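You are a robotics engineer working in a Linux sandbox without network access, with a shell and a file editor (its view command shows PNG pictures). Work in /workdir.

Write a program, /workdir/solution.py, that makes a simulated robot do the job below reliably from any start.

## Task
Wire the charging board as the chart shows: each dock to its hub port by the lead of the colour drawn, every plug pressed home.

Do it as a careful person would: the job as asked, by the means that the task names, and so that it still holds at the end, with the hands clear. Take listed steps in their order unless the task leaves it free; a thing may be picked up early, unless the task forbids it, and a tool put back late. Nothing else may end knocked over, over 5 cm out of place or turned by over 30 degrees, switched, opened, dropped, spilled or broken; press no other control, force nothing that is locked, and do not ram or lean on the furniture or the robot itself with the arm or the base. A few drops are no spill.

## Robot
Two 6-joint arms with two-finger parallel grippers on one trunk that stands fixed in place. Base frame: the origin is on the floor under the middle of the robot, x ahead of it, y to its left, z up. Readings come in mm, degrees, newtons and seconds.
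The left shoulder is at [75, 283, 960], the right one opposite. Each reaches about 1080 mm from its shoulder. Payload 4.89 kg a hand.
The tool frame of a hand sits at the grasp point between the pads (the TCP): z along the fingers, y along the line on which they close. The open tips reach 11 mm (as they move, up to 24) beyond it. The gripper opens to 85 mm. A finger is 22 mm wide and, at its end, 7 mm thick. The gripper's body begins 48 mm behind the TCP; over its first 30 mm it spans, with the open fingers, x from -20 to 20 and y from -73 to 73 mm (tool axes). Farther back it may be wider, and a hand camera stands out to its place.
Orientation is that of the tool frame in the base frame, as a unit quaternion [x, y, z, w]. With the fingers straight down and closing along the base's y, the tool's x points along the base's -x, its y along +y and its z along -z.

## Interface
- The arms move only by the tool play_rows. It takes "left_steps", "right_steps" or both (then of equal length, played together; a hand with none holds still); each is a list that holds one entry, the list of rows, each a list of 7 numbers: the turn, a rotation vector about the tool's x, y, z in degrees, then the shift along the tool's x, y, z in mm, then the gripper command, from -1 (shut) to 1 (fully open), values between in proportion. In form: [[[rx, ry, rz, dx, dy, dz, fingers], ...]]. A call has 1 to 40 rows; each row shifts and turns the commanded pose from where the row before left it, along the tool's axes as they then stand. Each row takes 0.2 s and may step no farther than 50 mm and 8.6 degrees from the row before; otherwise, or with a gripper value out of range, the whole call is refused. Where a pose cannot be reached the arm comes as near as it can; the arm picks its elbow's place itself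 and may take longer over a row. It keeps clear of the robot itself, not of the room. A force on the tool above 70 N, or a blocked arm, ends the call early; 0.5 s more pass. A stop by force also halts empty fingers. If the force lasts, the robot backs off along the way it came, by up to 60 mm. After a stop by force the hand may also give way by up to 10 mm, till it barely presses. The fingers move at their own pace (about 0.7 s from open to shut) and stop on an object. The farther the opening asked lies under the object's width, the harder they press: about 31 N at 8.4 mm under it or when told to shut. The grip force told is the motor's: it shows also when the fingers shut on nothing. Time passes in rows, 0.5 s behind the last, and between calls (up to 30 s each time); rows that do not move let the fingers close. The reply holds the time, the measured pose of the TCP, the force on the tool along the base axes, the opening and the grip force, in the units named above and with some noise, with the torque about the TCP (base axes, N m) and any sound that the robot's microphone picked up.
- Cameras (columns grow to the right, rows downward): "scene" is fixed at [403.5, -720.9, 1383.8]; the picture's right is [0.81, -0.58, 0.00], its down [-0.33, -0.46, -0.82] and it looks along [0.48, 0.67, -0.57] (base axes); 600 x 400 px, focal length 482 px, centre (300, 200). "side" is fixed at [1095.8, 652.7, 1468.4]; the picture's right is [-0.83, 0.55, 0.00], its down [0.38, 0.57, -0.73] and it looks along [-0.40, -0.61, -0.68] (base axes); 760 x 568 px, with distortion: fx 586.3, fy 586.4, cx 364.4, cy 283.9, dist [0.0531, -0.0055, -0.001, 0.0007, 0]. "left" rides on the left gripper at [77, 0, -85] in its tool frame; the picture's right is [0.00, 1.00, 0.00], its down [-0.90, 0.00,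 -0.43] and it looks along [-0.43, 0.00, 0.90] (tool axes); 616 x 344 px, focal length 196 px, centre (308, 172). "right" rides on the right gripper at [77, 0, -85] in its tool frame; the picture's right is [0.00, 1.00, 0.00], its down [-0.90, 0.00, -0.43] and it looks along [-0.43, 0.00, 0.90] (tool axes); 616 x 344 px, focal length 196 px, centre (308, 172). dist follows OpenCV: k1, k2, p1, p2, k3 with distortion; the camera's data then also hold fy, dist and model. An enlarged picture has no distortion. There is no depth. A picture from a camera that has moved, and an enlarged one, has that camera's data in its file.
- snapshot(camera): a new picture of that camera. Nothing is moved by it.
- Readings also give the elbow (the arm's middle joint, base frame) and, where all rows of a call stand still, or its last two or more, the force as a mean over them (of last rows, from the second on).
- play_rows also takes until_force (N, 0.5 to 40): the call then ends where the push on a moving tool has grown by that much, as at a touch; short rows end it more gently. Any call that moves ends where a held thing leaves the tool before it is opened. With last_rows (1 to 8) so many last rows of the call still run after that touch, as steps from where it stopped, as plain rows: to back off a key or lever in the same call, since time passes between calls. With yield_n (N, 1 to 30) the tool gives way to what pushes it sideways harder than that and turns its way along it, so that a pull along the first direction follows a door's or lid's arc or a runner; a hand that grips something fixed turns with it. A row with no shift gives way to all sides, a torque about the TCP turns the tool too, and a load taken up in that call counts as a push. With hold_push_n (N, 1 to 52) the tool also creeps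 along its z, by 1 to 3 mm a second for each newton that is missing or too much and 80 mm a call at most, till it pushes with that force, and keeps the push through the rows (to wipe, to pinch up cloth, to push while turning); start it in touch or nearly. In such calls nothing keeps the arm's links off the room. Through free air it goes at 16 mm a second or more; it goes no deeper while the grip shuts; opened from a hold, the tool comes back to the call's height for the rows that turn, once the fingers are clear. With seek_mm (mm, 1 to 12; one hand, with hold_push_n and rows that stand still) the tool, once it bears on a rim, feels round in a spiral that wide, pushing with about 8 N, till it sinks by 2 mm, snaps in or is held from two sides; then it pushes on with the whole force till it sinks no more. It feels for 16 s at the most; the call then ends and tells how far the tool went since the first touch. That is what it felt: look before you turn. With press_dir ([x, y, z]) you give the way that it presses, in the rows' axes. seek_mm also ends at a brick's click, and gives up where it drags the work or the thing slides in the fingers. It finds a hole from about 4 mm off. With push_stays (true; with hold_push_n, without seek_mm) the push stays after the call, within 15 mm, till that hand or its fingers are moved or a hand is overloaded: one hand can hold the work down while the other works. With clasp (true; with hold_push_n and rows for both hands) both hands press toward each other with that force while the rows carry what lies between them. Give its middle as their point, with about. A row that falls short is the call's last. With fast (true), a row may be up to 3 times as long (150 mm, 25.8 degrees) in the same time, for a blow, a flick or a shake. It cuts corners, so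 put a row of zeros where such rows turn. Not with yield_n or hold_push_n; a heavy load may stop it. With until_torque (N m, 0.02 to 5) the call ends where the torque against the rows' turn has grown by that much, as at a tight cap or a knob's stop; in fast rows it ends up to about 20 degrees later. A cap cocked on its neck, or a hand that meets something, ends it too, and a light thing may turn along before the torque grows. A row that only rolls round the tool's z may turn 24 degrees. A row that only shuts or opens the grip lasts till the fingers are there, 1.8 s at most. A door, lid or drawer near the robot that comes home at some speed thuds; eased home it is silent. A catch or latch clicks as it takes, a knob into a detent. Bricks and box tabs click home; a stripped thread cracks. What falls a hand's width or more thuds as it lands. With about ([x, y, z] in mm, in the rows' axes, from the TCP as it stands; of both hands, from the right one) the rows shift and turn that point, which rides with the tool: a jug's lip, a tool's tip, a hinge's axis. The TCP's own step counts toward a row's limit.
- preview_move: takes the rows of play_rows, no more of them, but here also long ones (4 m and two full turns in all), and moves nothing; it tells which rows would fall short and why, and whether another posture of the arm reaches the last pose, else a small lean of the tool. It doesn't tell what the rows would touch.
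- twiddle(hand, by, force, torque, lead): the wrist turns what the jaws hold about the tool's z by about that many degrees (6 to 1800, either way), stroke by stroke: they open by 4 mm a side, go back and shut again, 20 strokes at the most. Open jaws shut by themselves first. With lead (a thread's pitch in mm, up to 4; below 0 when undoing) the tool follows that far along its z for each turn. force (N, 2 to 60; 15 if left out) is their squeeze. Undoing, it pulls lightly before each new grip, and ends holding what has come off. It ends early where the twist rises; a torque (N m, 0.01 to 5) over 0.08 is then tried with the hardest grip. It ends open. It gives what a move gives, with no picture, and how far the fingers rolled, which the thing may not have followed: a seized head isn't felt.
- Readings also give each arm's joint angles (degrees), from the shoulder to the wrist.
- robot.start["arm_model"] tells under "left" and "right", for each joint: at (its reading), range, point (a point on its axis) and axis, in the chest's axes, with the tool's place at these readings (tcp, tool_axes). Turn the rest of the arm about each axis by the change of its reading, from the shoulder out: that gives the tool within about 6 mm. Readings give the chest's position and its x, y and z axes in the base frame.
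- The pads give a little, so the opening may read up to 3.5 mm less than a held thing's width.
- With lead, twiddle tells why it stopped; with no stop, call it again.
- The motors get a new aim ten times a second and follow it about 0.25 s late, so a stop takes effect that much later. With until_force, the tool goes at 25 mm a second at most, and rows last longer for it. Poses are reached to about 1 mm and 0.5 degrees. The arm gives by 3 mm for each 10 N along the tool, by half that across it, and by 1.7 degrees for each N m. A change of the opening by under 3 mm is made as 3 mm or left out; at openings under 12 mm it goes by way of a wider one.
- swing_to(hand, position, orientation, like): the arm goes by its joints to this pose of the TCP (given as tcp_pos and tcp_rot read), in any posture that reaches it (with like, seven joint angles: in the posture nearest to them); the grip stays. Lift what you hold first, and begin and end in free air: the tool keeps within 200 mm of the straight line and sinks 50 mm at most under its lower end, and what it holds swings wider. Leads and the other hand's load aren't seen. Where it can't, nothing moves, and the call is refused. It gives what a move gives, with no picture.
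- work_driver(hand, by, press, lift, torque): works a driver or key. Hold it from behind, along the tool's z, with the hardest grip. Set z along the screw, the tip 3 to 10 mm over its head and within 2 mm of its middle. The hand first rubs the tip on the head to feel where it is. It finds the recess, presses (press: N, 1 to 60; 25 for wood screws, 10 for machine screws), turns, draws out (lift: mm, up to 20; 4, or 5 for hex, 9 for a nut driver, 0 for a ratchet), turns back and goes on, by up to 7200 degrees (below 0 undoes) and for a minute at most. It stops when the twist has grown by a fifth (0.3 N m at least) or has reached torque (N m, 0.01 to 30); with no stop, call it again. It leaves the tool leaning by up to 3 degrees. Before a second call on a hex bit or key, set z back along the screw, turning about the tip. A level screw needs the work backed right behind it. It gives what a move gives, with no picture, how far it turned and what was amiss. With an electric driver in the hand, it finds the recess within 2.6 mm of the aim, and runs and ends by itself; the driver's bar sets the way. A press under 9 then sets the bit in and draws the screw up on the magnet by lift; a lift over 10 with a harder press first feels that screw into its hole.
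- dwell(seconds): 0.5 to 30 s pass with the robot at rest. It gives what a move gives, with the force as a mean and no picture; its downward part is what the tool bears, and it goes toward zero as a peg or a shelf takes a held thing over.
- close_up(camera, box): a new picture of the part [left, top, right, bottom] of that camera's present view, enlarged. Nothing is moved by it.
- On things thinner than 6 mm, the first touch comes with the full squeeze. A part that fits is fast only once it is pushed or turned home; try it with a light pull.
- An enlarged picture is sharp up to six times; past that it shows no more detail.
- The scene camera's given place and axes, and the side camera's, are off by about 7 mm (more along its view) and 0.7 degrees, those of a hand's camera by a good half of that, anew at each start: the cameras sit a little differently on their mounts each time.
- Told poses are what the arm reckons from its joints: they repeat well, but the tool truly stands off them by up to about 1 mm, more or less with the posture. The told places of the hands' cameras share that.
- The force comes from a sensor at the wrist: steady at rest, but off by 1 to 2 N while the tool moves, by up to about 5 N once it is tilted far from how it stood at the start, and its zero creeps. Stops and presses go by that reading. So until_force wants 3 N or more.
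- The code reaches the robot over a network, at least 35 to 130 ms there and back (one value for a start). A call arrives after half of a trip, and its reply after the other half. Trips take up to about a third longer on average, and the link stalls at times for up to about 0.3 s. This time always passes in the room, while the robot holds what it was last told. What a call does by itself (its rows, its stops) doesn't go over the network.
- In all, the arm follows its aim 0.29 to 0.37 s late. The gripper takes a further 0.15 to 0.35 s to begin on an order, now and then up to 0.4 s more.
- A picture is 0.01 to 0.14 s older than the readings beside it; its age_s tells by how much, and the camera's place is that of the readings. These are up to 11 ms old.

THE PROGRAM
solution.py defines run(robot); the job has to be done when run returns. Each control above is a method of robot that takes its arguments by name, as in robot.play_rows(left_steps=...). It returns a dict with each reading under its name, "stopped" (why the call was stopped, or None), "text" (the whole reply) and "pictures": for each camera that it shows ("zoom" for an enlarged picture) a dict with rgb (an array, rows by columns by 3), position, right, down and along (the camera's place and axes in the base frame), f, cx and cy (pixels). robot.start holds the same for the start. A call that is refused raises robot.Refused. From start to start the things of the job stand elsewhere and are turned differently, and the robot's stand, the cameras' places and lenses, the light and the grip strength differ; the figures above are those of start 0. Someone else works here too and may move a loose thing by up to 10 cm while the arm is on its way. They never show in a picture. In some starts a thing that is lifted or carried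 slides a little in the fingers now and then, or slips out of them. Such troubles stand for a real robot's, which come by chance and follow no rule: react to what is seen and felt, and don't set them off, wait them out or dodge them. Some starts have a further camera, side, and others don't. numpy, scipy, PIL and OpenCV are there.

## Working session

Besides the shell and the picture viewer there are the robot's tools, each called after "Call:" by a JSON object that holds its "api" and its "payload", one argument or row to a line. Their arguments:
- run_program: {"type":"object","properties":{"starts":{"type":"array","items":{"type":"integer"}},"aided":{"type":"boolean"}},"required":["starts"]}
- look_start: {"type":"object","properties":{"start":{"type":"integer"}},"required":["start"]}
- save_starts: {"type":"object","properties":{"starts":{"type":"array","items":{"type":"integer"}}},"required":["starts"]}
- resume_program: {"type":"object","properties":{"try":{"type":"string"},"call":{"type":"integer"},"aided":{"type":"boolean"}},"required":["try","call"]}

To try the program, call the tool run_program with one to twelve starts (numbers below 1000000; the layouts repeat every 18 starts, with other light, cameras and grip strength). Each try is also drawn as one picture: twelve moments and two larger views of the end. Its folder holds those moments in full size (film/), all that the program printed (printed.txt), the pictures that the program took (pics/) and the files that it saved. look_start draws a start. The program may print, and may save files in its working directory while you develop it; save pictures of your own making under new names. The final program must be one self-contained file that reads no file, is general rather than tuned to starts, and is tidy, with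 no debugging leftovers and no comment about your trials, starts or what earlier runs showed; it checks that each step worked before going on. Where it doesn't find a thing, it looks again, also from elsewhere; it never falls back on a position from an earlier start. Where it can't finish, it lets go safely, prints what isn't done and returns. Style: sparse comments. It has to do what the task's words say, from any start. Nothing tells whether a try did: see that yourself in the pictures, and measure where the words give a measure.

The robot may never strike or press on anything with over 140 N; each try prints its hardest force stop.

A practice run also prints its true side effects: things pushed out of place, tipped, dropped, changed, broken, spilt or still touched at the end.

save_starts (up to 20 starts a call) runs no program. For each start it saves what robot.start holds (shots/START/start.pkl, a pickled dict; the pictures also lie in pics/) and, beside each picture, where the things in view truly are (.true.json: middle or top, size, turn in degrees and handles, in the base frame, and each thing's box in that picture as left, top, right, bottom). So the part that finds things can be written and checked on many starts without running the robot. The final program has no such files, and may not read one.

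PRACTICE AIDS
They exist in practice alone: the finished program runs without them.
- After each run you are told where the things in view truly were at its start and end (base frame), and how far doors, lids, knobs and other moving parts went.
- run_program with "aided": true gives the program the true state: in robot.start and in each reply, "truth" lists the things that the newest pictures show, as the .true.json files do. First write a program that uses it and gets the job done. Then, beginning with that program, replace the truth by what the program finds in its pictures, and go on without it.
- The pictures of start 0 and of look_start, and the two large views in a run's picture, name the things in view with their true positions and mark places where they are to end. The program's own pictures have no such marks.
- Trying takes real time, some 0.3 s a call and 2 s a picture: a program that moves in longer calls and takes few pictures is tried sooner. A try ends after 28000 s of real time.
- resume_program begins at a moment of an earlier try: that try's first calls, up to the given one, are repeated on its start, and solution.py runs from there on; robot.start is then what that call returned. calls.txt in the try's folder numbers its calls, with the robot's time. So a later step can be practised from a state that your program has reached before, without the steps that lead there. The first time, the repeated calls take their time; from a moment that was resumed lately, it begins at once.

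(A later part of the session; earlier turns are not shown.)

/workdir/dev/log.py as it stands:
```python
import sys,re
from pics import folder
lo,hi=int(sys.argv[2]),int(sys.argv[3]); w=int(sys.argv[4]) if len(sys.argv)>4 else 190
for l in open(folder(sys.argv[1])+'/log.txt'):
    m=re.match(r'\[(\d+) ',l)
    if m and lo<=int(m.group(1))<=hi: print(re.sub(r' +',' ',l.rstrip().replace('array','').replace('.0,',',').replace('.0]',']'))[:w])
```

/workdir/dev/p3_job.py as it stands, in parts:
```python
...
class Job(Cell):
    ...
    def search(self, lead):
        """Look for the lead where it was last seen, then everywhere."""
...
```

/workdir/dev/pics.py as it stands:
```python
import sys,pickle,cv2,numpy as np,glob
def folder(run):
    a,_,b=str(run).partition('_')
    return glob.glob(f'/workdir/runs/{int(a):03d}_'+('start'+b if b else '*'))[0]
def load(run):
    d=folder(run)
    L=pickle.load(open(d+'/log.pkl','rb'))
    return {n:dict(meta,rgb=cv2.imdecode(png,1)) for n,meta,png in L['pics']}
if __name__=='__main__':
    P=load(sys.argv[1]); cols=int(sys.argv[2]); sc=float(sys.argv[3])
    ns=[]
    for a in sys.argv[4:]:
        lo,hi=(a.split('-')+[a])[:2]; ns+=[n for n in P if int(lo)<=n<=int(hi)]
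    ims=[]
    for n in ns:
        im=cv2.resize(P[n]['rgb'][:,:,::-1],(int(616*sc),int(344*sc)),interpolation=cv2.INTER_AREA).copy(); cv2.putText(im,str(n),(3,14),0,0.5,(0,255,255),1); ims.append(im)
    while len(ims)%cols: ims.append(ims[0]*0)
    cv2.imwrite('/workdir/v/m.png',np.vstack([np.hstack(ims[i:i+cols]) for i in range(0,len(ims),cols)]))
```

View /workdir/v/m.png

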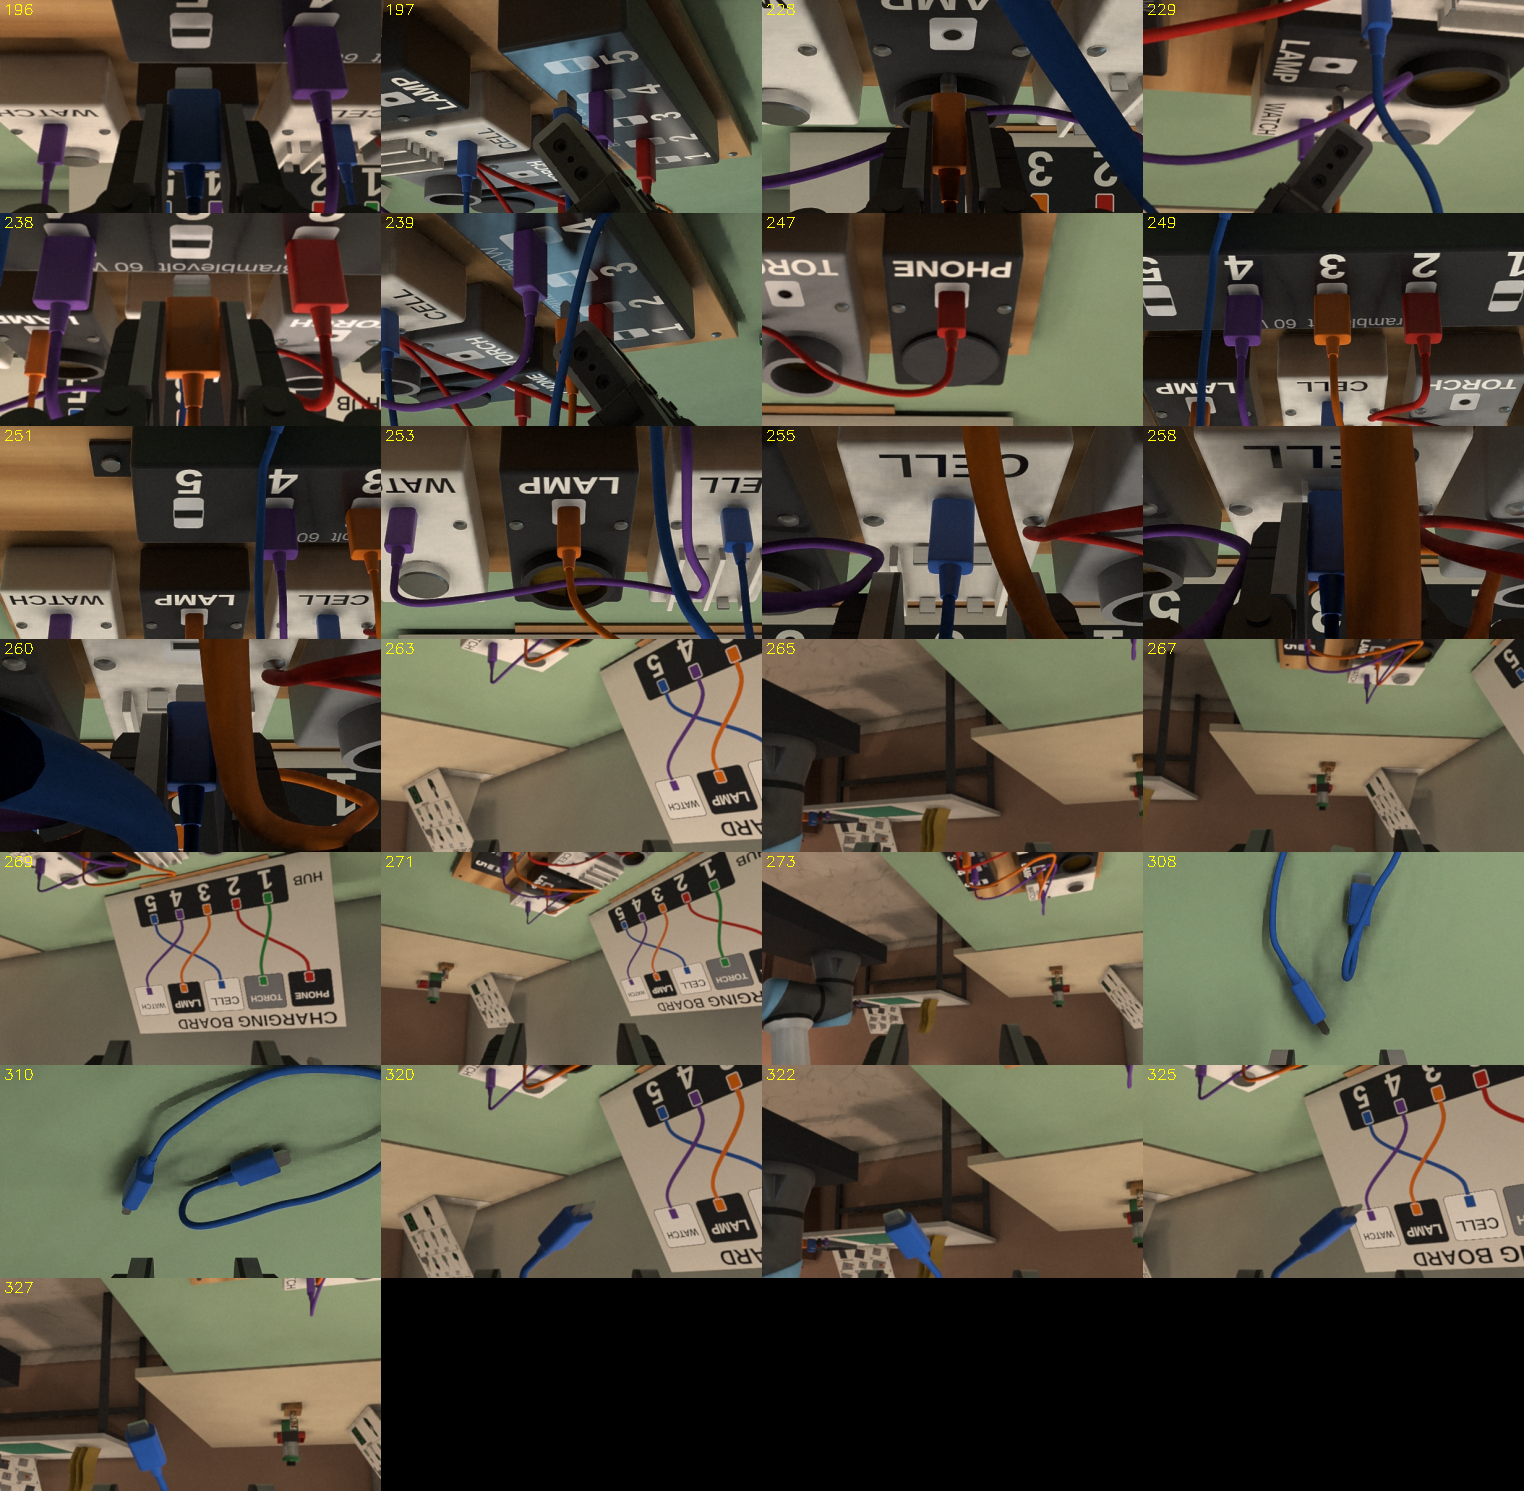

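```bash
cd /workdir && python dev/log.py 25_32 18 365 175 | grep -v "socket \[" | grep -v "find_plugs \[\] \[\]"
```

```text
[18 44s] calib left [614.16 88.5 783.29 0. 0. -0.18] [-0.64 -0.04 -1.55 -0.3 -0.12 -0.03] [0.98 1. 1.02]
[22 54s] survey [('red', ([ 542.14, -203.36, 742.89]), set()), ('orange', ([732.98, 404.66, 742.89]), set()), ('green', ([479.5 , 383.69, 742.89]), {'purple'}), ('blue', ([ 76
[22 54s] == pick_up red
[27 59s] find_plugs [(17, ([ 543.39, -202.85, 744.62]), 151, ([0. , 0.04]), 0.9, 1.0), (13, ([ 580.3 , -223.28, 744.08]), 151, ([-0.01, -0.06]), 0.86, 1.0), (17, ([ 544.42, -2
[27 59s] pick hub cost 0.0 slant 35 open 28.9 width 17 roll 0.00 tool [-118.9 -55.04 0. ]
[29 64s] fit 1 red 17 moved [ 0.13 -0.01 -0.01 -0. -0. -0.08] score 0.93 cov 1.00
[31 68s] push 4 True nudge [-0.67 -0.17 0. ] tool [ 535.7 -217.3 762.4] err [0.99 0.2 0. ] F [-1.2, 0.6, 2]
[33 69s] fit 1 red 17 moved [ 0.28 0.27 0. 0. -0.01 -0.01] score 0.78 cov 1.00
[33 69s] right open 16.8 38.9 grip [-5.57 -0.27 24.46] slant 35.0 front 9.1 fit True
[34 72s] == take_hanging right red
[39 88s] find_plugs [(13, ([641.68, 8.04, 985.66]), 5, ([-1. , 0.04]), 0.91, 1.0)] []
[41 90s] fit 1 red 13 moved [ 0.02 -0.06 0.86 -1.38 0.16 0.08] score 0.92 cov 1.00
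[44 93s] fit 1 red 13 moved [ 0.05 0.26 1.76 0. -0.08 -0.18] score 0.87 cov 1.00
[44 93s] left open 13.2 39.0 grip [ 7.51 -0.26 19.81] slant 35.3 front 5.4 fit True
[44 93s] == plug_in left red
[48 114s] fit 2 red 13 moved [ 2.45 1.26 -0.75 -0.01 3.09 -0.01] score 0.61 cov 1.00 [716.11 245.45 814.12] tilt 2.8 []
[48 114s] left open 12.8 38.7 grip [ 8.32 -1.51 22.24] slant 32.2 front 2.9 fit True
[51 119s] push 11 True nudge [-0.2 -0.17 0. ] tool [711.3 249.8 821. ] err [ 0.74 -1.48 0. ] F [2.4, -0.2, 1.5] tip [ 0.67 -0.16 -3.5 ]
[52 121s] ~ heard: snap
[52 121s] push 22 True nudge 0 tool [711. 249.7 817.4] err [ 0.44 -1.58 0. ] F [1.5, -0.2, 2.4] tip [ 0.45 -0.09 -7.09]
[54 123s] == plug_in right red
[58 129s] fit 2 red 17 moved [ 0.04 -0.13 0.26 0.01 0.17 -0.02] score 0.93 cov 1.00 [612.78 132.61 819.38] tilt 0.4 []
[58 129s] right open 16.8 38.5 grip [-5.33 -0.13 24.34] slant 34.8 front 9.0 fit True
[61 133s] push 11 True nudge [0.13 0.06 0. ] tool [595.8 132.1 817.8] err [ 0.15 -0.3 0. ] F [0.9, 1.3, 0.9] tip [ 0.52 -0.2 -4.39]
[62 135s] ~ heard: snap
[62 135s] push 22 True nudge 0 tool [595.8 132.3 812.9] err [ 0.15 -0.1 0. ] F [1.6, 1.2, 1.9] tip [ 0.54 -0.02 -9.28]
[64 138s] == pick_up purple
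[69 149s] find_plugs [(17, ([534.55, 330.54, 743.56]), 32, ([ 0.01, -0.05]), 0.95, 1.0), (13, ([568.29, 353.37, 743.04]), 38, ([0. , 0.06]), 0.93, 1.0), (17, ([575.41, 356.49,
[69 149s] pick hub cost 0.0 slant 35 open 28.9 width 17 roll -0.00 tool [122.1 -55.46 0. ]
[71 157s] fit 1 purple 17 moved [ 0.29 0.12 -0. -0.01 0. 0.25] score 0.88 cov 1.00
[73 160s] push 4 True nudge [0.08 0.87 0. ] tool [526.3 344.3 762.4] err [ 0.41 -1.13 0. ] F [1.5, 0.2, 2.3]
[75 162s] fit 1 purple 17 moved [-0.35 -0.4 -0. -0. 0.02 0.04] score 0.78 cov 0.99
[75 162s] left open 16.8 38.2 grip [-6.18 0.4 23.58] slant 34.9 front 10.2 fit True
[76 164s] == take_hanging left purple
[81 181s] find_plugs [(13, ([664.31, -28.14, 981.55]), -41, ([-1. , -0.01]), 0.74, 0.3)] []
[83 184s] fit 1 purple 13 moved [ 0.03 -1.09 3.81 0.35 -0.68 0.37] score 0.92 cov 1.00
[86 187s] fit 1 purple 13 moved [-0.02 -0.31 -0.58 0. 0.08 -0.07] score 0.82 cov 0.96
[86 187s] right open 12.8 38.9 grip [ 3.94 0.31 21.68] slant 35.1 front 6.0 fit True
[86 187s] == plug_in right purple
[90 208s] fit 2 purple 13 moved [ 0.05 0.41 0.64 0. -1.95 -0.22] score 0.23 cov 1.00 [713.4 -71.13 818.67] tilt 1.7 []
[90 208s] right open 12.8 38.7 grip [ 3.94 0.31 21.68] slant 35.1 front 6.0 fit False
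[90 208s] fit 1 purple 13 moved [ 0.22 0.41 0.32 0. -0.43 -0.14] score 0.83 cov 1.00
[90 208s] right open 12.8 38.7 grip [ 4.33 -0.1 21.68] slant 35.5 front 5.8 fit True
[93 213s] push 11 True nudge [ 0.14 -0.04 -0. ] tool [705.7 -69.2 818.5] err [-0.13 -0.41 0. ] F [0.6, 2.1, 1.7] tip [ 0.5 0.46 -3.96]
[94 214s] push 22 True nudge 0 tool [705.3 -69.3 818.5] err [-0.53 -0.51 0. ] F [0.7, 2, 2] tip [ 0.42 0.6 -3.88]
[97 216s] fit 2 purple 13 moved [-0.4 0.07 0.42 -0. -1.44 -0.1 ] score 0.24 cov 1.00 [713.97 -70.49 817.03] tilt 0.8 []
[97 216s] right open 12.8 38.2 grip [ 4.33 -0.1 21.68] slant 35.5 front 5.8 fit False
[97 216s] fit 1 purple 13 moved [-0.02 0.07 -0.06 0. 0.09 -0.09] score 0.85 cov 1.00
[97 216s] right open 12.8 38.2 grip [ 4.26 -0.17 21.69] slant 35.4 front 5.8 fit True
[100 220s] push 11 True nudge [0.51 0.18 0. ] tool [705.6 -69.6 818.7] err [ 0.09 -0.58 0. ] F [0.3, 1.5, 1.6] tip [ 0.81 0.02 -3.66]
[101 222s] push 22 True nudge 0 tool [705.7 -69.8 818.7] err [ 0.19 -0.78 0. ] F [0.6, 1.7, 1.9] tip [ 0.67 0.06 -3.72]
[104 225s] push 11 True nudge [-0.28 0.12 0. ] tool [706.4 -69.2 818.7] err [-0.5 -0.41 0. ] F [0.1, 1.5, 1.1] tip [ 1.46 0.51 -3.69]
[105 227s] push 22 True nudge 0 tool [706.2 -69.2 818.7] err [-0.7 -0.41 0. ] F [0.3, 1.6, 1.8] tip [ 1.41 0.43 -3.66]
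[108 231s] push 11 True nudge [-0.21 0.11 0. ] tool [704.1 -69.9 818.5] err [-0.17 -0.68 0. ] F [0.1, 2, 1.9] tip [-0.69 0.04 -3.86]
[109 233s] push 22 True nudge 0 tool [704.3 -69.6 818.5] err [ 0.03 -0.38 0. ] F [-0.4, 1.5, 4.1] tip [-0.64 0.11 -3.89]
[112 234s] fit 2 purple 13 moved [-0.49 -0.29 0.09 0. -1.01 -0.07] score 0.25 cov 1.00 [714.12 -70.6 817.03] tilt 0.4 []
[112 234s] right open 12.8 39.3 grip [ 4.26 -0.17 21.69] slant 35.4 front 5.8 fit False
[112 234s] fit 1 purple 13 moved [-0.26 -0.28 -0.2 0. 0.01 -0.04] score 0.88 cov 1.00
[112 234s] right open 12.8 39.3 grip [ 3.95 0.11 21.59] slant 35.4 front 6.0 fit True
[115 238s] push 11 True nudge [-0.16 0.07 0. ] tool [705.1 -69. 818.9] err [-0.48 -1.31 0. ] F [0.6, 1.4, 1.9] tip [ 0.5 1.08 -3.19]
[116 240s] push 22 True nudge 0 tool [705.3 -68.8 818.9] err [-0.28 -1.11 0. ] F [0.7, 1.3, 2] tip [ 0.46 1.05 -3.25]
[119 244s] push 11 True nudge [-0.25 -0.58 0. ] tool [704.8 -71.7 818.5] err [-0.66 -1.04 0. ] F [0.5, 1.8, 2.2] tip [ 0.06 -1.77 -3.63]
[120 246s] push 22 True nudge 0 tool [704.5 -71.7 818.5] err [-0.96 -1.04 0. ] F [1, 1.9, 2.5] tip [-0.16 -1.77 -3.61]
[123 249s] push 11 True nudge [-0.25 0.12 0. ] tool [707.7 -70.3 818.5] err [-0.16 -1.14 0. ] F [0.2, 1.7, 1.7] tip [ 2.96 -0.36 -3.63]
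[124 251s] push 22 True nudge 0 tool [707.6 -70.3 818.5] err [-0.26 -1.14 0. ] F [1.1, 1.7, 2.5] tip [ 2.86 -0.36 -3.63]
[127 255s] push 11 True nudge [-0.53 0.05 0. ] tool [701.5 -69.7 818.5] err [-1.08 -0.77 0. ] F [0.5, 1.8, 2.4] tip [-3.24 0.23 -3.63]
[128 257s] push 22 True nudge 0 tool [701.6 -69.7 818.5] err [-0.98 -0.77 0. ] F [0.7, 1.8, 3.2] tip [-3.14 0.23 -3.63]
[129 258s] !! setback the purple plug needs a new grip
[129 258s] == let_hang right purple
[132 280s] == take_hanging left purple
[139 296s] find_plugs [(13, ([641.11, 3.97, 969.6 ]), -124, ([-0.87, -0.33]), 0.61, 0.03)] []
[141 299s] fit 1 purple 13 moved [ 0. 0. 0. -0. 0. -0.] score 0.25 cov 0.00
[141 299s] !! setback the purple plug is not where it was
[141 299s] == take_hanging left purple
[142 305s] ~ heard: thud
[148 317s] find_plugs [(13, ([642.74, -23.95, 984.93]), -166, ([-0.93, 0.18]), 0.7, 0.55)] []
[150 320s] fit 1 purple 13 moved [-0.01 -0.68 -0.53 0.1 -0.01 -0.15] score 0.16 cov 0.11
[150 320s] !! setback the purple plug is not where it was
[150 320s] == lay_down left purple
[153 334s] push 4 False nudge 0 tool [615.4 393.2 765.7] err [-0.07 -1.07 1.04] F [0.8, 1.8, 1.6] tip [ -0.02 309.96 -36.27]
[155 336s] == pick_up purple
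[161 342s] find_plugs [(13, ([632.74, 452.15, 745.18]), 158, ([ 0.02, -0.33]), 0.87, 0.84), (17, ([617.07, 387.21, 753.44]), -135, ([-0.42, 0.71]), 0.82, 0.7)] []
[161 342s] pick dock cost 13.0 slant 35 open 25.5 width 13 roll -0.33 tool [-111.48 -56. -0. ]
[163 349s] fit 1 purple 13 moved [ 0.3 0.21 -0. 0.01 -0. -0.11] score 0.90 cov 1.00
[165 352s] push 4 False nudge [ 0.65 0.95 -0. ] tool [627.7 436.7 763.1] err [ 0.64 -0.94 2.02] F [0.4, -2.5, 1.1]
[167 354s] fit 1 purple 13 moved [-1.03 -0.44 -0. -0. 0.03 0.04] score 0.90 cov 0.99
[167 354s] left open 13.2 38.6 grip [-5.67 0.44 23.67] slant 34.9 front 9.8 fit True
[168 356s] == take_hanging left purple
[173 376s] find_plugs [(17, ([ 649.75, -10.4 , 1003.38]), -62, ([-0.69, 0.43]), 0.75, 1.0)] []
[173 376s] !! setback the loose purple plug hangs the wrong way round
[173 376s] == take_hanging left purple
[178 392s] find_plugs [(17, ([ 651.35, -8.62, 1005.34]), -71, ([-0.7 , 0.49]), 0.68, 0.95)] []
[178 392s] !! setback the loose purple plug hangs the wrong way round
[178 392s] == take_hanging left purple
[183 407s] find_plugs [(17, ([ 651.86, -9.2 , 1003.77]), -89, ([-0.69, 0.65]), 0.65, 1.0)] []
[185 411s] fit 1 purple 17 moved [ 0.02 0.69 -0.85 -1.91 0.02 0.29] score 0.53 cov 0.93
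[188 415s] fit 1 purple 17 moved [ 0. 0.05 0.27 -0. -0.02 0.04] score 0.14 cov 0.79
[188 415s] right open 19.2 39.3 grip [ 2.16 -0. 19.69] slant 48.4 front 9.5 fit False
[188 415s] == let_hang right purple
[191 421s] == lay_down left purple
[194 434s] push 4 False nudge 0 tool [615.1 393.5 765.8] err [-0.41 -1.13 1.14] F [0.8, 1.7, 1.5] tip [-101.41 430.88 -35.77]
[196 436s] == pick_up purple
[199 440s] == pinch_cord purple
[201 441s] pinch [710.4 525.31 741.24] tool [710.4 525.31 762.89] [108. -0. 0.]
[204 446s] push 4 True nudge [-0.46 1.43 -0. ] tool [710.3 525.3 763.9] err [ 0.36 -1.44 0. ] F [-0.4, -0.9, 1.3]
[205 448s] == lay_down left purple
[208 462s] push 4 True nudge 0 tool [615.7 396. 766. ] err [ 0.65 -1.35 0. ] F [1.4, 0.6, 3.4] tip [ 0.57 330.7 -30.46]
[210 465s] == pick_up purple
[215 470s] find_plugs [(17, ([630.4 , 553.57, 748.26]), 174, ([-0.02, 0.77]), 0.83, 1.0)] []
[215 470s] pick hub cost 22.7 slant 42 open 27.7 width 9 roll 0.64 tool [ 82.58 -46.85 0. ]
[217 474s] fit 1 purple 9 moved [ 0.54 -0.25 0. 0.07 -0.1 -0.23] score 0.95 cov 1.00
[219 477s] push 4 True nudge [-0.23 1.36 0. ] tool [632.6 569. 764.1] err [ 0.63 -0.84 0. ] F [0.4, 0.9, 1.7]
[221 479s] fit 1 purple 17 moved [ 0.23 0.59 0. -0. 0.04 -0. ] score 0.60 cov 0.93
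[221 479s] left open 17.5 39.0 grip [-0.7 -0.59 23.27] slant 42.0 front 8.4 fit True
[222 481s] == take_hanging left purple
[223 488s] !! setback a plug has left the fingers
[223 488s] == pick_up blue
[228 498s] find_plugs [(13, ([ 803.75, -160.05, 743.16]), -159, ([-0.04, -0.16]), 0.82, 1.0), (17, ([ 764.32, -175.69, 745.61]), -159, ([-0.02, 0.34]), 0.79, 1.0)] []
[228 498s] pick dock cost 3.0 slant 35 open 24.9 width 13 roll -0.00 tool [-69.36 -52.8 0. ]
[230 504s] fit 1 blue 13 moved [ 0.53 0.53 0. -0.02 -0. 1.01] score 0.94 cov 1.00
[232 507s] push 4 False nudge [-0.19 -0.69 -0. ] tool [ 808.9 -174.9 763.2] err [0.12 0.34 3.15] F [-2.2, -1.4, 3.4]
[234 509s] fit 1 blue 13 moved [ 0.11 0.46 -0. 0. 0.01 -0.03] score 0.94 cov 1.00
[234 509s] right open 13.2 38.8 grip [-5.16 -0.46 26.44] slant 35.6 front 7.4 fit True
[235 511s] == take_hanging right blue
[236 516s] ~ heard: thud, thud
[240 527s] find_plugs [(17, ([621.51, 10.36, 984.97]), 162, ([-1. , 0.05]), 0.92, 1.0)] []
[242 529s] fit 1 blue 17 moved [ 0.02 0.4 -0.46 -1.1 0.17 -0.05] score 0.99 cov 1.00
[245 532s] fit 1 blue 17 moved [ 0.03 -0.44 0.19 -0. 0.04 -0.04] score 0.93 cov 0.99
[245 532s] left open 17.2 38.8 grip [ 5.17 0.44 18.01] slant 34.9 front 8.2 fit True
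[245 532s] == plug_in right blue
[249 553s] fit 2 blue 13 moved [-0.28 -0.54 1.53 -0.01 -1.29 0.07] score 0.87 cov 1.00 [714.53 90.1 818.33] tilt 1.2 []
[249 553s] right open 12.8 38.5 grip [-4.08 0.08 25.32] slant 36.9 front 8.0 fit True
[252 558s] push 11 True nudge [-0.15 -0.09 -0. ] tool [696.2 90. 816.7] err [ 1.09 -0.34 0. ] F [0.7, 1.6, 2.6] tip [ 0.28 0.23 -3.29]
[253 560s] ~ heard: snap
[253 560s] push 22 True nudge 0 tool [695.8 90. 812.6] err [ 0.69 -0.34 0. ] F [1.4, 1.5, 3.3] tip [ 0.26 0.3 -7.19]
[255 563s] == plug_in left blue
[259 568s] fit 2 blue 17 moved [-0. 1.48 1.19 -0.01 0.67 -0.2 ] score 0.53 cov 1.00 [612.67 1.18 818.38] tilt 0.7 []
[259 568s] left open 17.2 38.8 grip [ 6.15 -1.04 17.33] slant 34.3 front 8.3 fit True
[262 572s] push 11 True nudge [ 0.33 -0.14 -0. ] tool [608.8 5.3 822.5] err [-0.54 -2.21 0. ] F [0.5, -1.5, 1.3] tip [-0.55 -0.32 0.43]
[263 574s] ~ heard: snap
[263 574s] push 22 True nudge 0 tool [608.4 5.7 813.4] err [-0.94 -1.81 0. ] F [0.9, -1.4, 1.5] tip [-0.63 0.06 -8.63]
[265 577s] == pick_up orange
[271 586s] find_plugs [(17, ([611.76, 427.18, 743.57]), 148, ([-0. , -0.03]), 0.89, 0.78)] []
[271 586s] pick hub cost 0.0 slant 35 open 28.9 width 17 roll 0.00 tool [-122.22 -54.87 -0. ]
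[273 592s] fit 1 orange 17 moved [ 0.19 0.43 -0.01 -0.03 -0.01 0.11] score 0.96 cov 1.00
[275 595s] push 4 True nudge [2.46 1.93 0. ] tool [603. 413.4 762.4] err [-2.13 -2.01 0. ] F [1.2, -2.8, 1.9]
[277 597s] fit 1 orange 17 moved [-0.27 -0.69 -0. -0. 0. 0.07] score 0.84 cov 0.99
[277 597s] left open 17.2 39.3 grip [-5.8 0.69 24.33] slant 35.3 front 9.4 fit True
[278 600s] == take_hanging left orange
[283 620s] find_plugs [(11, ([ 631.77, -3.15, 1019.71]), -112, ([-0.7, -0.5]), 0.72, 0.44)] []
[285 623s] fit 1 orange 10 moved [-0.01 0.14 -1.16 0.39 0.2 -0.55] score 0.86 cov 1.00
[288 626s] fit 1 orange 10 moved [ 0.02 -0.9 0.6 0. -0.12 0.04] score 0.87 cov 0.99
[288 626s] right open 11.2 39.5 grip [ 3.39 0.9 17.04] slant 34.7 front 10.0 fit True
[288 626s] == plug_in right orange
[292 649s] fit 2 orange 10 moved [ 0.21 0.76 0.39 -0.01 1.55 -0.18] score 0.51 cov 0.95 [713.35 9.91 819.36] tilt 1.7 []
[292 649s] right open 11.2 38.4 grip [ 3.84 0.13 16.99] slant 33.2 front 9.8 fit True
[295 653s] push 11 True nudge [-0.17 -0.82 0. ] tool [709.3 9.9 816.4] err [0.11 1.45 0. ] F [0.4, 1.3, 1.3] tip [ 1.39 0.17 -5.16]
[296 655s] ~ heard: snap
[296 655s] push 22 True nudge 0 tool [709.3 9.9 812. ] err [0.11 1.45 0. ] F [1.7, 1.6, 2.6] tip [ 1.25 0.11 -9.59]
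[298 658s] == plug_in left orange
[302 664s] fit 2 orange 17 moved [ 1.24 1.72 1.49 -0. 2.88 -0.23] score 0.46 cov 1.00 [612.36 86.51 818.92] tilt 2.8 []
[302 664s] left open 16.8 39.4 grip [-3.87 -1.04 24.47] slant 32.4 front 7.6 fit True
[305 668s] push 11 True nudge [ 0.33 -0.23 -0. ] tool [597.9 89.8 823. ] err [-0.1 -0.78 0. ] F [1.5, -1, 1.8] tip [0.13 0.33 0.12]
[306 670s] push 22 True nudge 0 tool [598.6 89.8 822. ] err [ 0.6 -0.78 0. ] F [1.7, -1.7, 1.3] tip [ 1.15 0.43 -0.74]
[307 672s] push 28 True nudge 0 tool [598.6 89.7 819.9] err [ 0.6 -0.88 0. ] F [1.3, -1.4, 1.3] tip [ 1.41 0.35 -2.73]
[308 674s] push 34 True nudge 0 tool [601. 89.4 816.9] err [0. 0. 0.] F [1.5, -1.5, 1.7] tip [ 4.38 -0.02 -5.48]
[309 674s] fit 1 orange 17 moved [-8.85 1.04 -0.09 -1.85 -0.41 -1.76] score 0.69 cov 0.93
[309 674s] proud orange [0. 0. 0.] 8.86
[312 676s] fit 2 orange 17 moved [-0.96 0.04 -2.61 -0.01 -3.69 -0. ] score 0.22 cov 1.00 [616.32 88.17 819.31] tilt 3.6 []
[312 676s] left open 16.8 38.4 grip [-3.87 -1.04 24.47] slant 32.4 front 7.6 fit False
[312 676s] fit 1 orange 17 moved [-0.8 0.05 -3.43 0.05 13.81 -0.14] score 0.93 cov 1.00
[312 676s] left open 16.8 38.4 grip [-7.19 -1.09 25.63] slant 18.6 front 4.3 fit False
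[313 677s] !! setback the orange plug needs a new grip
[313 677s] == unplug orange
[315 682s] fit 1 orange 11 moved [-0.46 -0.04 -0.03 0.18 -0.16 -0.21] score 0.52 cov 0.92
[315 682s] proud orange [101. -80. 0.] 0.46
[318 685s] fit 1 orange 11 moved [ 0.1 -0.21 0.13 -0. -0.13 -0.01] score 0.99 cov 0.77
[318 685s] right open 10.8 36.6 grip [ 3.78 0.21 21.49] slant 35.5 front 6.2 fit True
[319 687s] ~ heard: pop
[320 687s] fit 1 orange 11 moved [ 0.13 0.13 -0.02 0.01 0.04 -0.14] score 0.85 cov 0.66
[320 687s] right open 10.8 36.4 grip [ 3.85 0.08 21.61] slant 35.5 front 6.1 fit True
[320 687s] == let_hang left orange
[321 693s] ~ heard: pop
[322 695s] !! setback the arm was stopped
[322 695s] == let_hang left orange
[325 717s] == take_hanging right orange
[330 731s] find_plugs [(17, ([ 643.64, 39.96, 1002.05]), 155, ([-1. , -0.07]), 0.94, 0.9)] []
[332 732s] fit 1 orange 17 moved [ 0.01 -0.14 0.14 -0.72 -0.04 -0.06] score 0.96 cov 1.00
[335 736s] fit 1 orange 17 moved [ 0.01 -0.3 -0.25 0.01 0.11 -0.13] score 0.87 cov 0.99
[335 736s] left open 17.2 39.0 grip [ 3.8 0.3 19.29] slant 34.9 front 8.0 fit True
[335 736s] == plug_in right orange
[339 757s] fit 2 orange 11 moved [ 1.75 0.1 -1.58 0.01 -1.68 -0.28] score 0.66 cov 0.98 [716.35 9.35 817.55] tilt 1.5 []
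[339 757s] right open 11.2 38.8 grip [ 3.58 -0.01 23.95] slant 37.2 front 4.5 fit True
[342 760s] push 11 True nudge [-0.4 0.6 -0. ] tool [702.7 9.9 827.5] err [-0.01 -0.87 0. ] F [-0.3, 0.9, 1.9] tip [-0.31 -0.14 0.89]
[343 762s] ~ heard: snap
[343 762s] push 22 True nudge 0 tool [702.5 10.3 818. ] err [-0.21 -0.47 0. ] F [0.8, 0.9, 1.6] tip [-0.16 0.18 -8.51]
[345 765s] == plug_in left orange
[349 771s] fit 2 orange 17 moved [-0.07 1.32 1.03 0. -1.31 -0.05] score 0.45 cov 1.00 [614.08 86.92 818.43] tilt 1.6 []
[349 771s] left open 16.8 39.5 grip [ 4.61 -1.02 18.65] slant 36.2 front 8.1 fit True
[352 775s] push 11 True nudge [0.47 0.32 0. ] tool [607.3 89.6 817.7] err [ 1.09 -0.88 0. ] F [0.8, -1.7, 1.9] tip [ 0.55 0.06 -4.33]
[353 777s] ~ heard: snap
[353 777s] push 22 True nudge 0 tool [607.3 89.5 813.2] err [ 1.09 -0.98 0. ] F [1.6, -1.5, 2.6] tip [ 0.55 0.11 -8.83]
[355 780s] == inspect
[357 784s] fit 1 red 13 moved [ 0.01 0.34 -0.14 -0.41 -0.75 -0.74] score 0.82 cov 1.00
[357 784s] proud red [101. 160. 0.] -0.01
[359 786s] fit 1 red 17 moved [-0.04 0.06 -0.06 0.26 -0.3 0.11] score 0.91 cov 1.00
[359 786s] proud red [ 0. 42. 0.] 0.04
[359 786s] fit 1 orange 17 moved [-0.21 0.33 -0.17 0.42 -0.83 -0.15] score 0.80 cov 1.00
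[359 786s] proud orange [0. 0. 0.] 0.21
[361 789s] fit 1 blue 17 moved [ 0. 0. 0. -0. 0. 0.] score 0.25 cov 0.00
[361 789s] proud blue [ 0. -84. 0.] inf
[363 792s] fit 1 orange 11 moved [-0.39 -0.05 -0.13 0.6 -0.6 0.19] score 0.70 cov 0.96
[363 792s] proud orange [101. -80. 0.] 0.39
[363 792s] fit 1 blue 13 moved [-0.12 0.06 -0.04 -0.14 -0.2 0.6 ] score 0.75 cov 1.00
[363 792s] proud blue [101. 0. 0.] 0.12
[363 792s] inspected [('red', 'home', 'home'), ('orange', 'home', 'home'), ('green', 'loose', 'loose'), ('blue', 'loose', 'home'), ('purple', 'loose', 'loose')]
[363 792s] == unplug blue
[365 797s] fit 1 blue 13 moved [-0.1 -0.1 -0.05 0.11 -0.26 0.16] score 0.93 cov 1.00
[365 797s] proud blue [101. 0. 0.] 0.1
```

```bash
cd /workdir && python dev/pics.py 25_32 4 0.62 20-22 66-112 135-150 158-173
```

```text
(no output)
```

View /workdir/v/m.png

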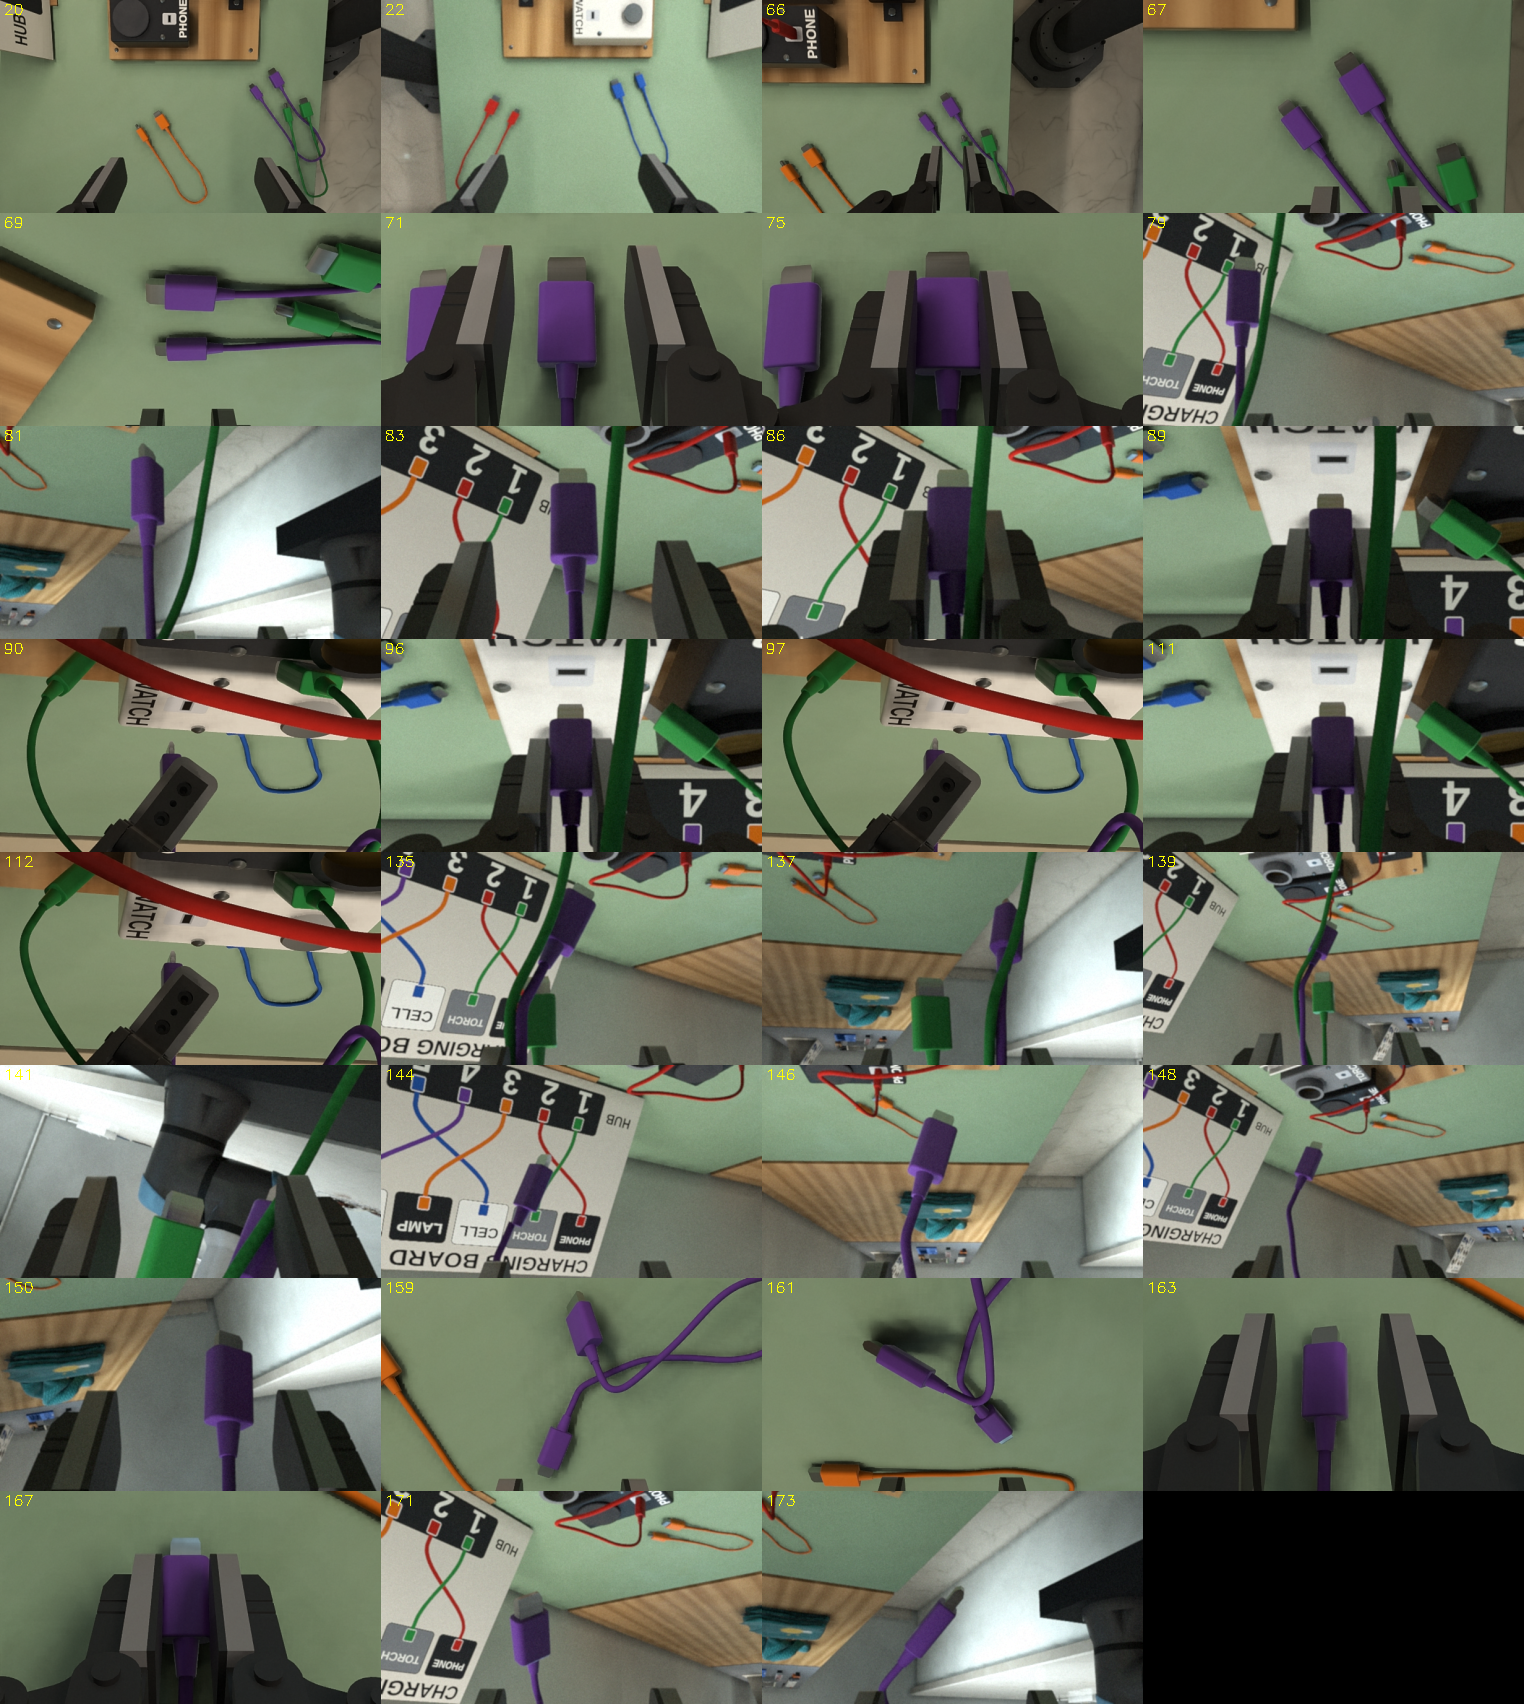

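```bash
cd /workdir && ls runs/025_start32 runs/025_start32/film | head -40; python - <<'E'
import sys; sys.path.insert(0,'dev')
from pics import load
import cv2,numpy as np
P=load('25_32')
a=P[20]['rgb'][:,:,::-1]; print(a.shape)
c=cv2.resize(a[90:330,370:580],None,fx=4,fy=4,interpolation=cv2.INTER_CUBIC)
cv2.imwrite('v/m.png',c)
E
```

```text
runs/025_start32:
calls.txt
film
film.png
log.pkl
log.txt
pics
printed.txt
solution.py

runs/025_start32/film:
00_0s.png
01_29s.png
02_72s.png
03_114s.png
04_170s.png
05_233s.png
06_352s.png
07_441s.png
08_617s.png
09_770s.png
10_1023s.png
11_1080s.png
(344, 616, 3)
```

View /workdir/v/m.png

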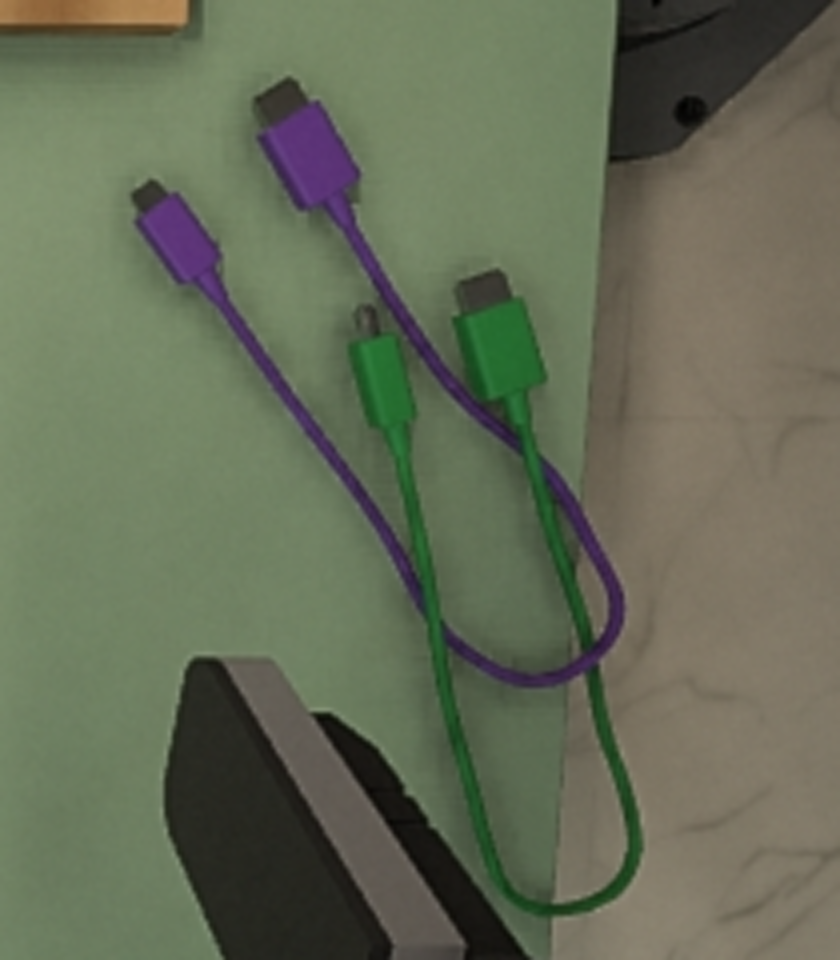

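```bash
cd /workdir && ls runs | tr '\n' ' '; for d in runs/*; do if [ -f $d/log.txt ]; then echo $d $(grep -a "survey" $d/log.txt | sed 's/array(\[[^]]*\])//g' | cut -c1-200); fi; done; ls shots | tr '\n' ' '
```

```text
002_start0 003_start0 004_start0 005_start0 006_start0 007_start0 008_start0 009_start0 010_start0 011_start0 012_start0 013_start0 014_start0 015_start0 016_start0 017_start1 017_start2 017_start3 017_start4 018_start3 019_start3 020_start5 020_start8 020_start9 021_start8 022_start11 022_start13 022_start8 023_start11 023_start13 023_start8 024_start11 025_start24 025_start25 025_start28 025_start30 025_start32 025_start33 runs/002_start0
runs/003_start0
runs/004_start0
runs/005_start0
runs/006_start0
runs/007_start0
runs/008_start0
runs/009_start0
runs/010_start0
runs/011_start0 [22 54s] survey [('red', , set()), ('orange', , set()), ('green', , set()), ('blue', , set()), ('purple', , set())]
runs/012_start0 [22 52s] survey [('red', , set()), ('orange', , set()), ('green', , set()), ('blue', , set()), ('purple', , set())]
runs/013_start0
runs/014_start0
runs/015_start0 [22 53s] survey [('red', , set()), ('orange', , set()), ('green', , set()), ('blue', , set()), ('purple', , set())]
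runs/016_start0
runs/017_start1 [22 50s] survey [('red', , set()), ('orange', , set()), ('green', , set()), ('blue', , set()), ('purple', , set())]
runs/017_start2 [22 50s] survey [('red', , set()), ('orange', , set()), ('green', , set()), ('blue', , set()), ('purple', , set())]
runs/017_start3 [22 52s] survey [('red', , set()), ('orange', , set()), ('green', , set()), ('blue', , set()), ('purple', , set())]
runs/017_start4 [22 50s] survey [('red', , set()), ('orange', , set()), ('green', , set()), ('blue', , set()), ('purple', , set())]
runs/018_start3
runs/019_start3
runs/020_start5 [22 53s] survey [('red', , set()), ('orange', , set()), ('green', , set()), ('blue', , set()), ('purple', , set())]
runs/020_start8 [22 50s] survey [('red', , set()), ('orange', , set()), ('green', , set()), ('blue', , set()), ('purple', , {'orange'})]
runs/020_start9 [22 52s] survey [('red', , set()), ('orange', , set()), ('green', , set()), ('blue', , set()), ('purple', , {'green'})]
runs/021_start8
runs/022_start11 [22 56s] survey [('red', , set()), ('orange', , set()), ('green', , {'purple'}), ('blue', , set()), ('purple', , {'green'})]
runs/022_start13 [22 56s] survey [('red', , set()), ('orange', , set()), ('green', , set()), ('blue', , set()), ('purple', , set())]
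runs/022_start8 [22 55s] survey [('red', , set()), ('orange', , {'purple'}), ('green', , set()), ('blue', , set()), ('purple', , {'orange'})]
runs/023_start11 [24 57s] survey [('red', , set()), ('orange', , set()), ('green', , {'purple'}), ('blue', , set()), ('purple', , {'green'})]
runs/023_start13 [22 56s] survey [('red', , set()), ('orange', , set()), ('green', , set()), ('blue', , set()), ('purple', , set())]
runs/023_start8 [22 54s] survey [('red', , set()), ('orange', , {'purple'}), ('green', , set()), ('blue', , set()), ('purple', , {'orange'})]
runs/024_start11
runs/025_start24 [22 54s] survey [('red', , set()), ('orange', , set()), ('green', , set()), ('blue', , set()), ('purple', , set())]
runs/025_start25 [22 54s] survey [('red', , set()), ('orange', , set()), ('green', , set()), ('blue', , set()), ('purple', , set())]
runs/025_start28 [22 57s] survey [('red', , set()), ('orange', , set()), ('green', , set()), ('blue', , set()), ('purple', , set())]
runs/025_start30 [22 55s] survey [('red', , set()), ('orange', , set()), ('green', , set()), ('blue', , set()), ('purple', , set())]
runs/025_start32 [22 54s] survey [('red', , set()), ('orange', , set()), ('green', , {'purple'}), ('blue', , set()), ('purple', , {'green'})]
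runs/025_start33 [22 56s] survey [('red', , {'purple', 'blue'}), ('orange', , set()), ('green', , set()), ('blue', , {'purple', 'red'}), ('purple', , set())]
0 1 10 11 12 13 14 15 16 17 2 3 4 5 6 7 8 9 
```

```bash
cd /workdir && python - <<'E'
import sys; sys.path.insert(0,'dev')
from pics import load
import cv2,numpy as np,re
from pics import folder
ims=[]
for run,which in (('17_1',(0,1)),('23_8',(0,)),('20_9',(0,)),('23_11',(0,)),('23_13',(0,1)),('25_33',(0,1))):
    P=load(run)
    n=int(re.search(r'\[(\d+) \d+s\] survey',open(folder(run)+'/log.txt').read()).group(1))
    ns=[k for k in sorted(P) if k<=n][-2:]
    for w in which:
        im=P[ns[w]]['rgb'][:,:,::-1][40:,:].copy()
        im=cv2.resize(im,None,fx=1.25,fy=1.25,interpolation=cv2.INTER_CUBIC)
        cv2.putText(im,f'{run} {w}',(3,16),0,0.6,(0,255,255),2); ims.append(im)
while len(ims)%2: ims.append(ims[0]*0)
cv2.imwrite('v/m.png',np.vstack([np.hstack(ims[i:i+2]) for i in range(0,len(ims),2)]))
E
```

```text
(no output)
```

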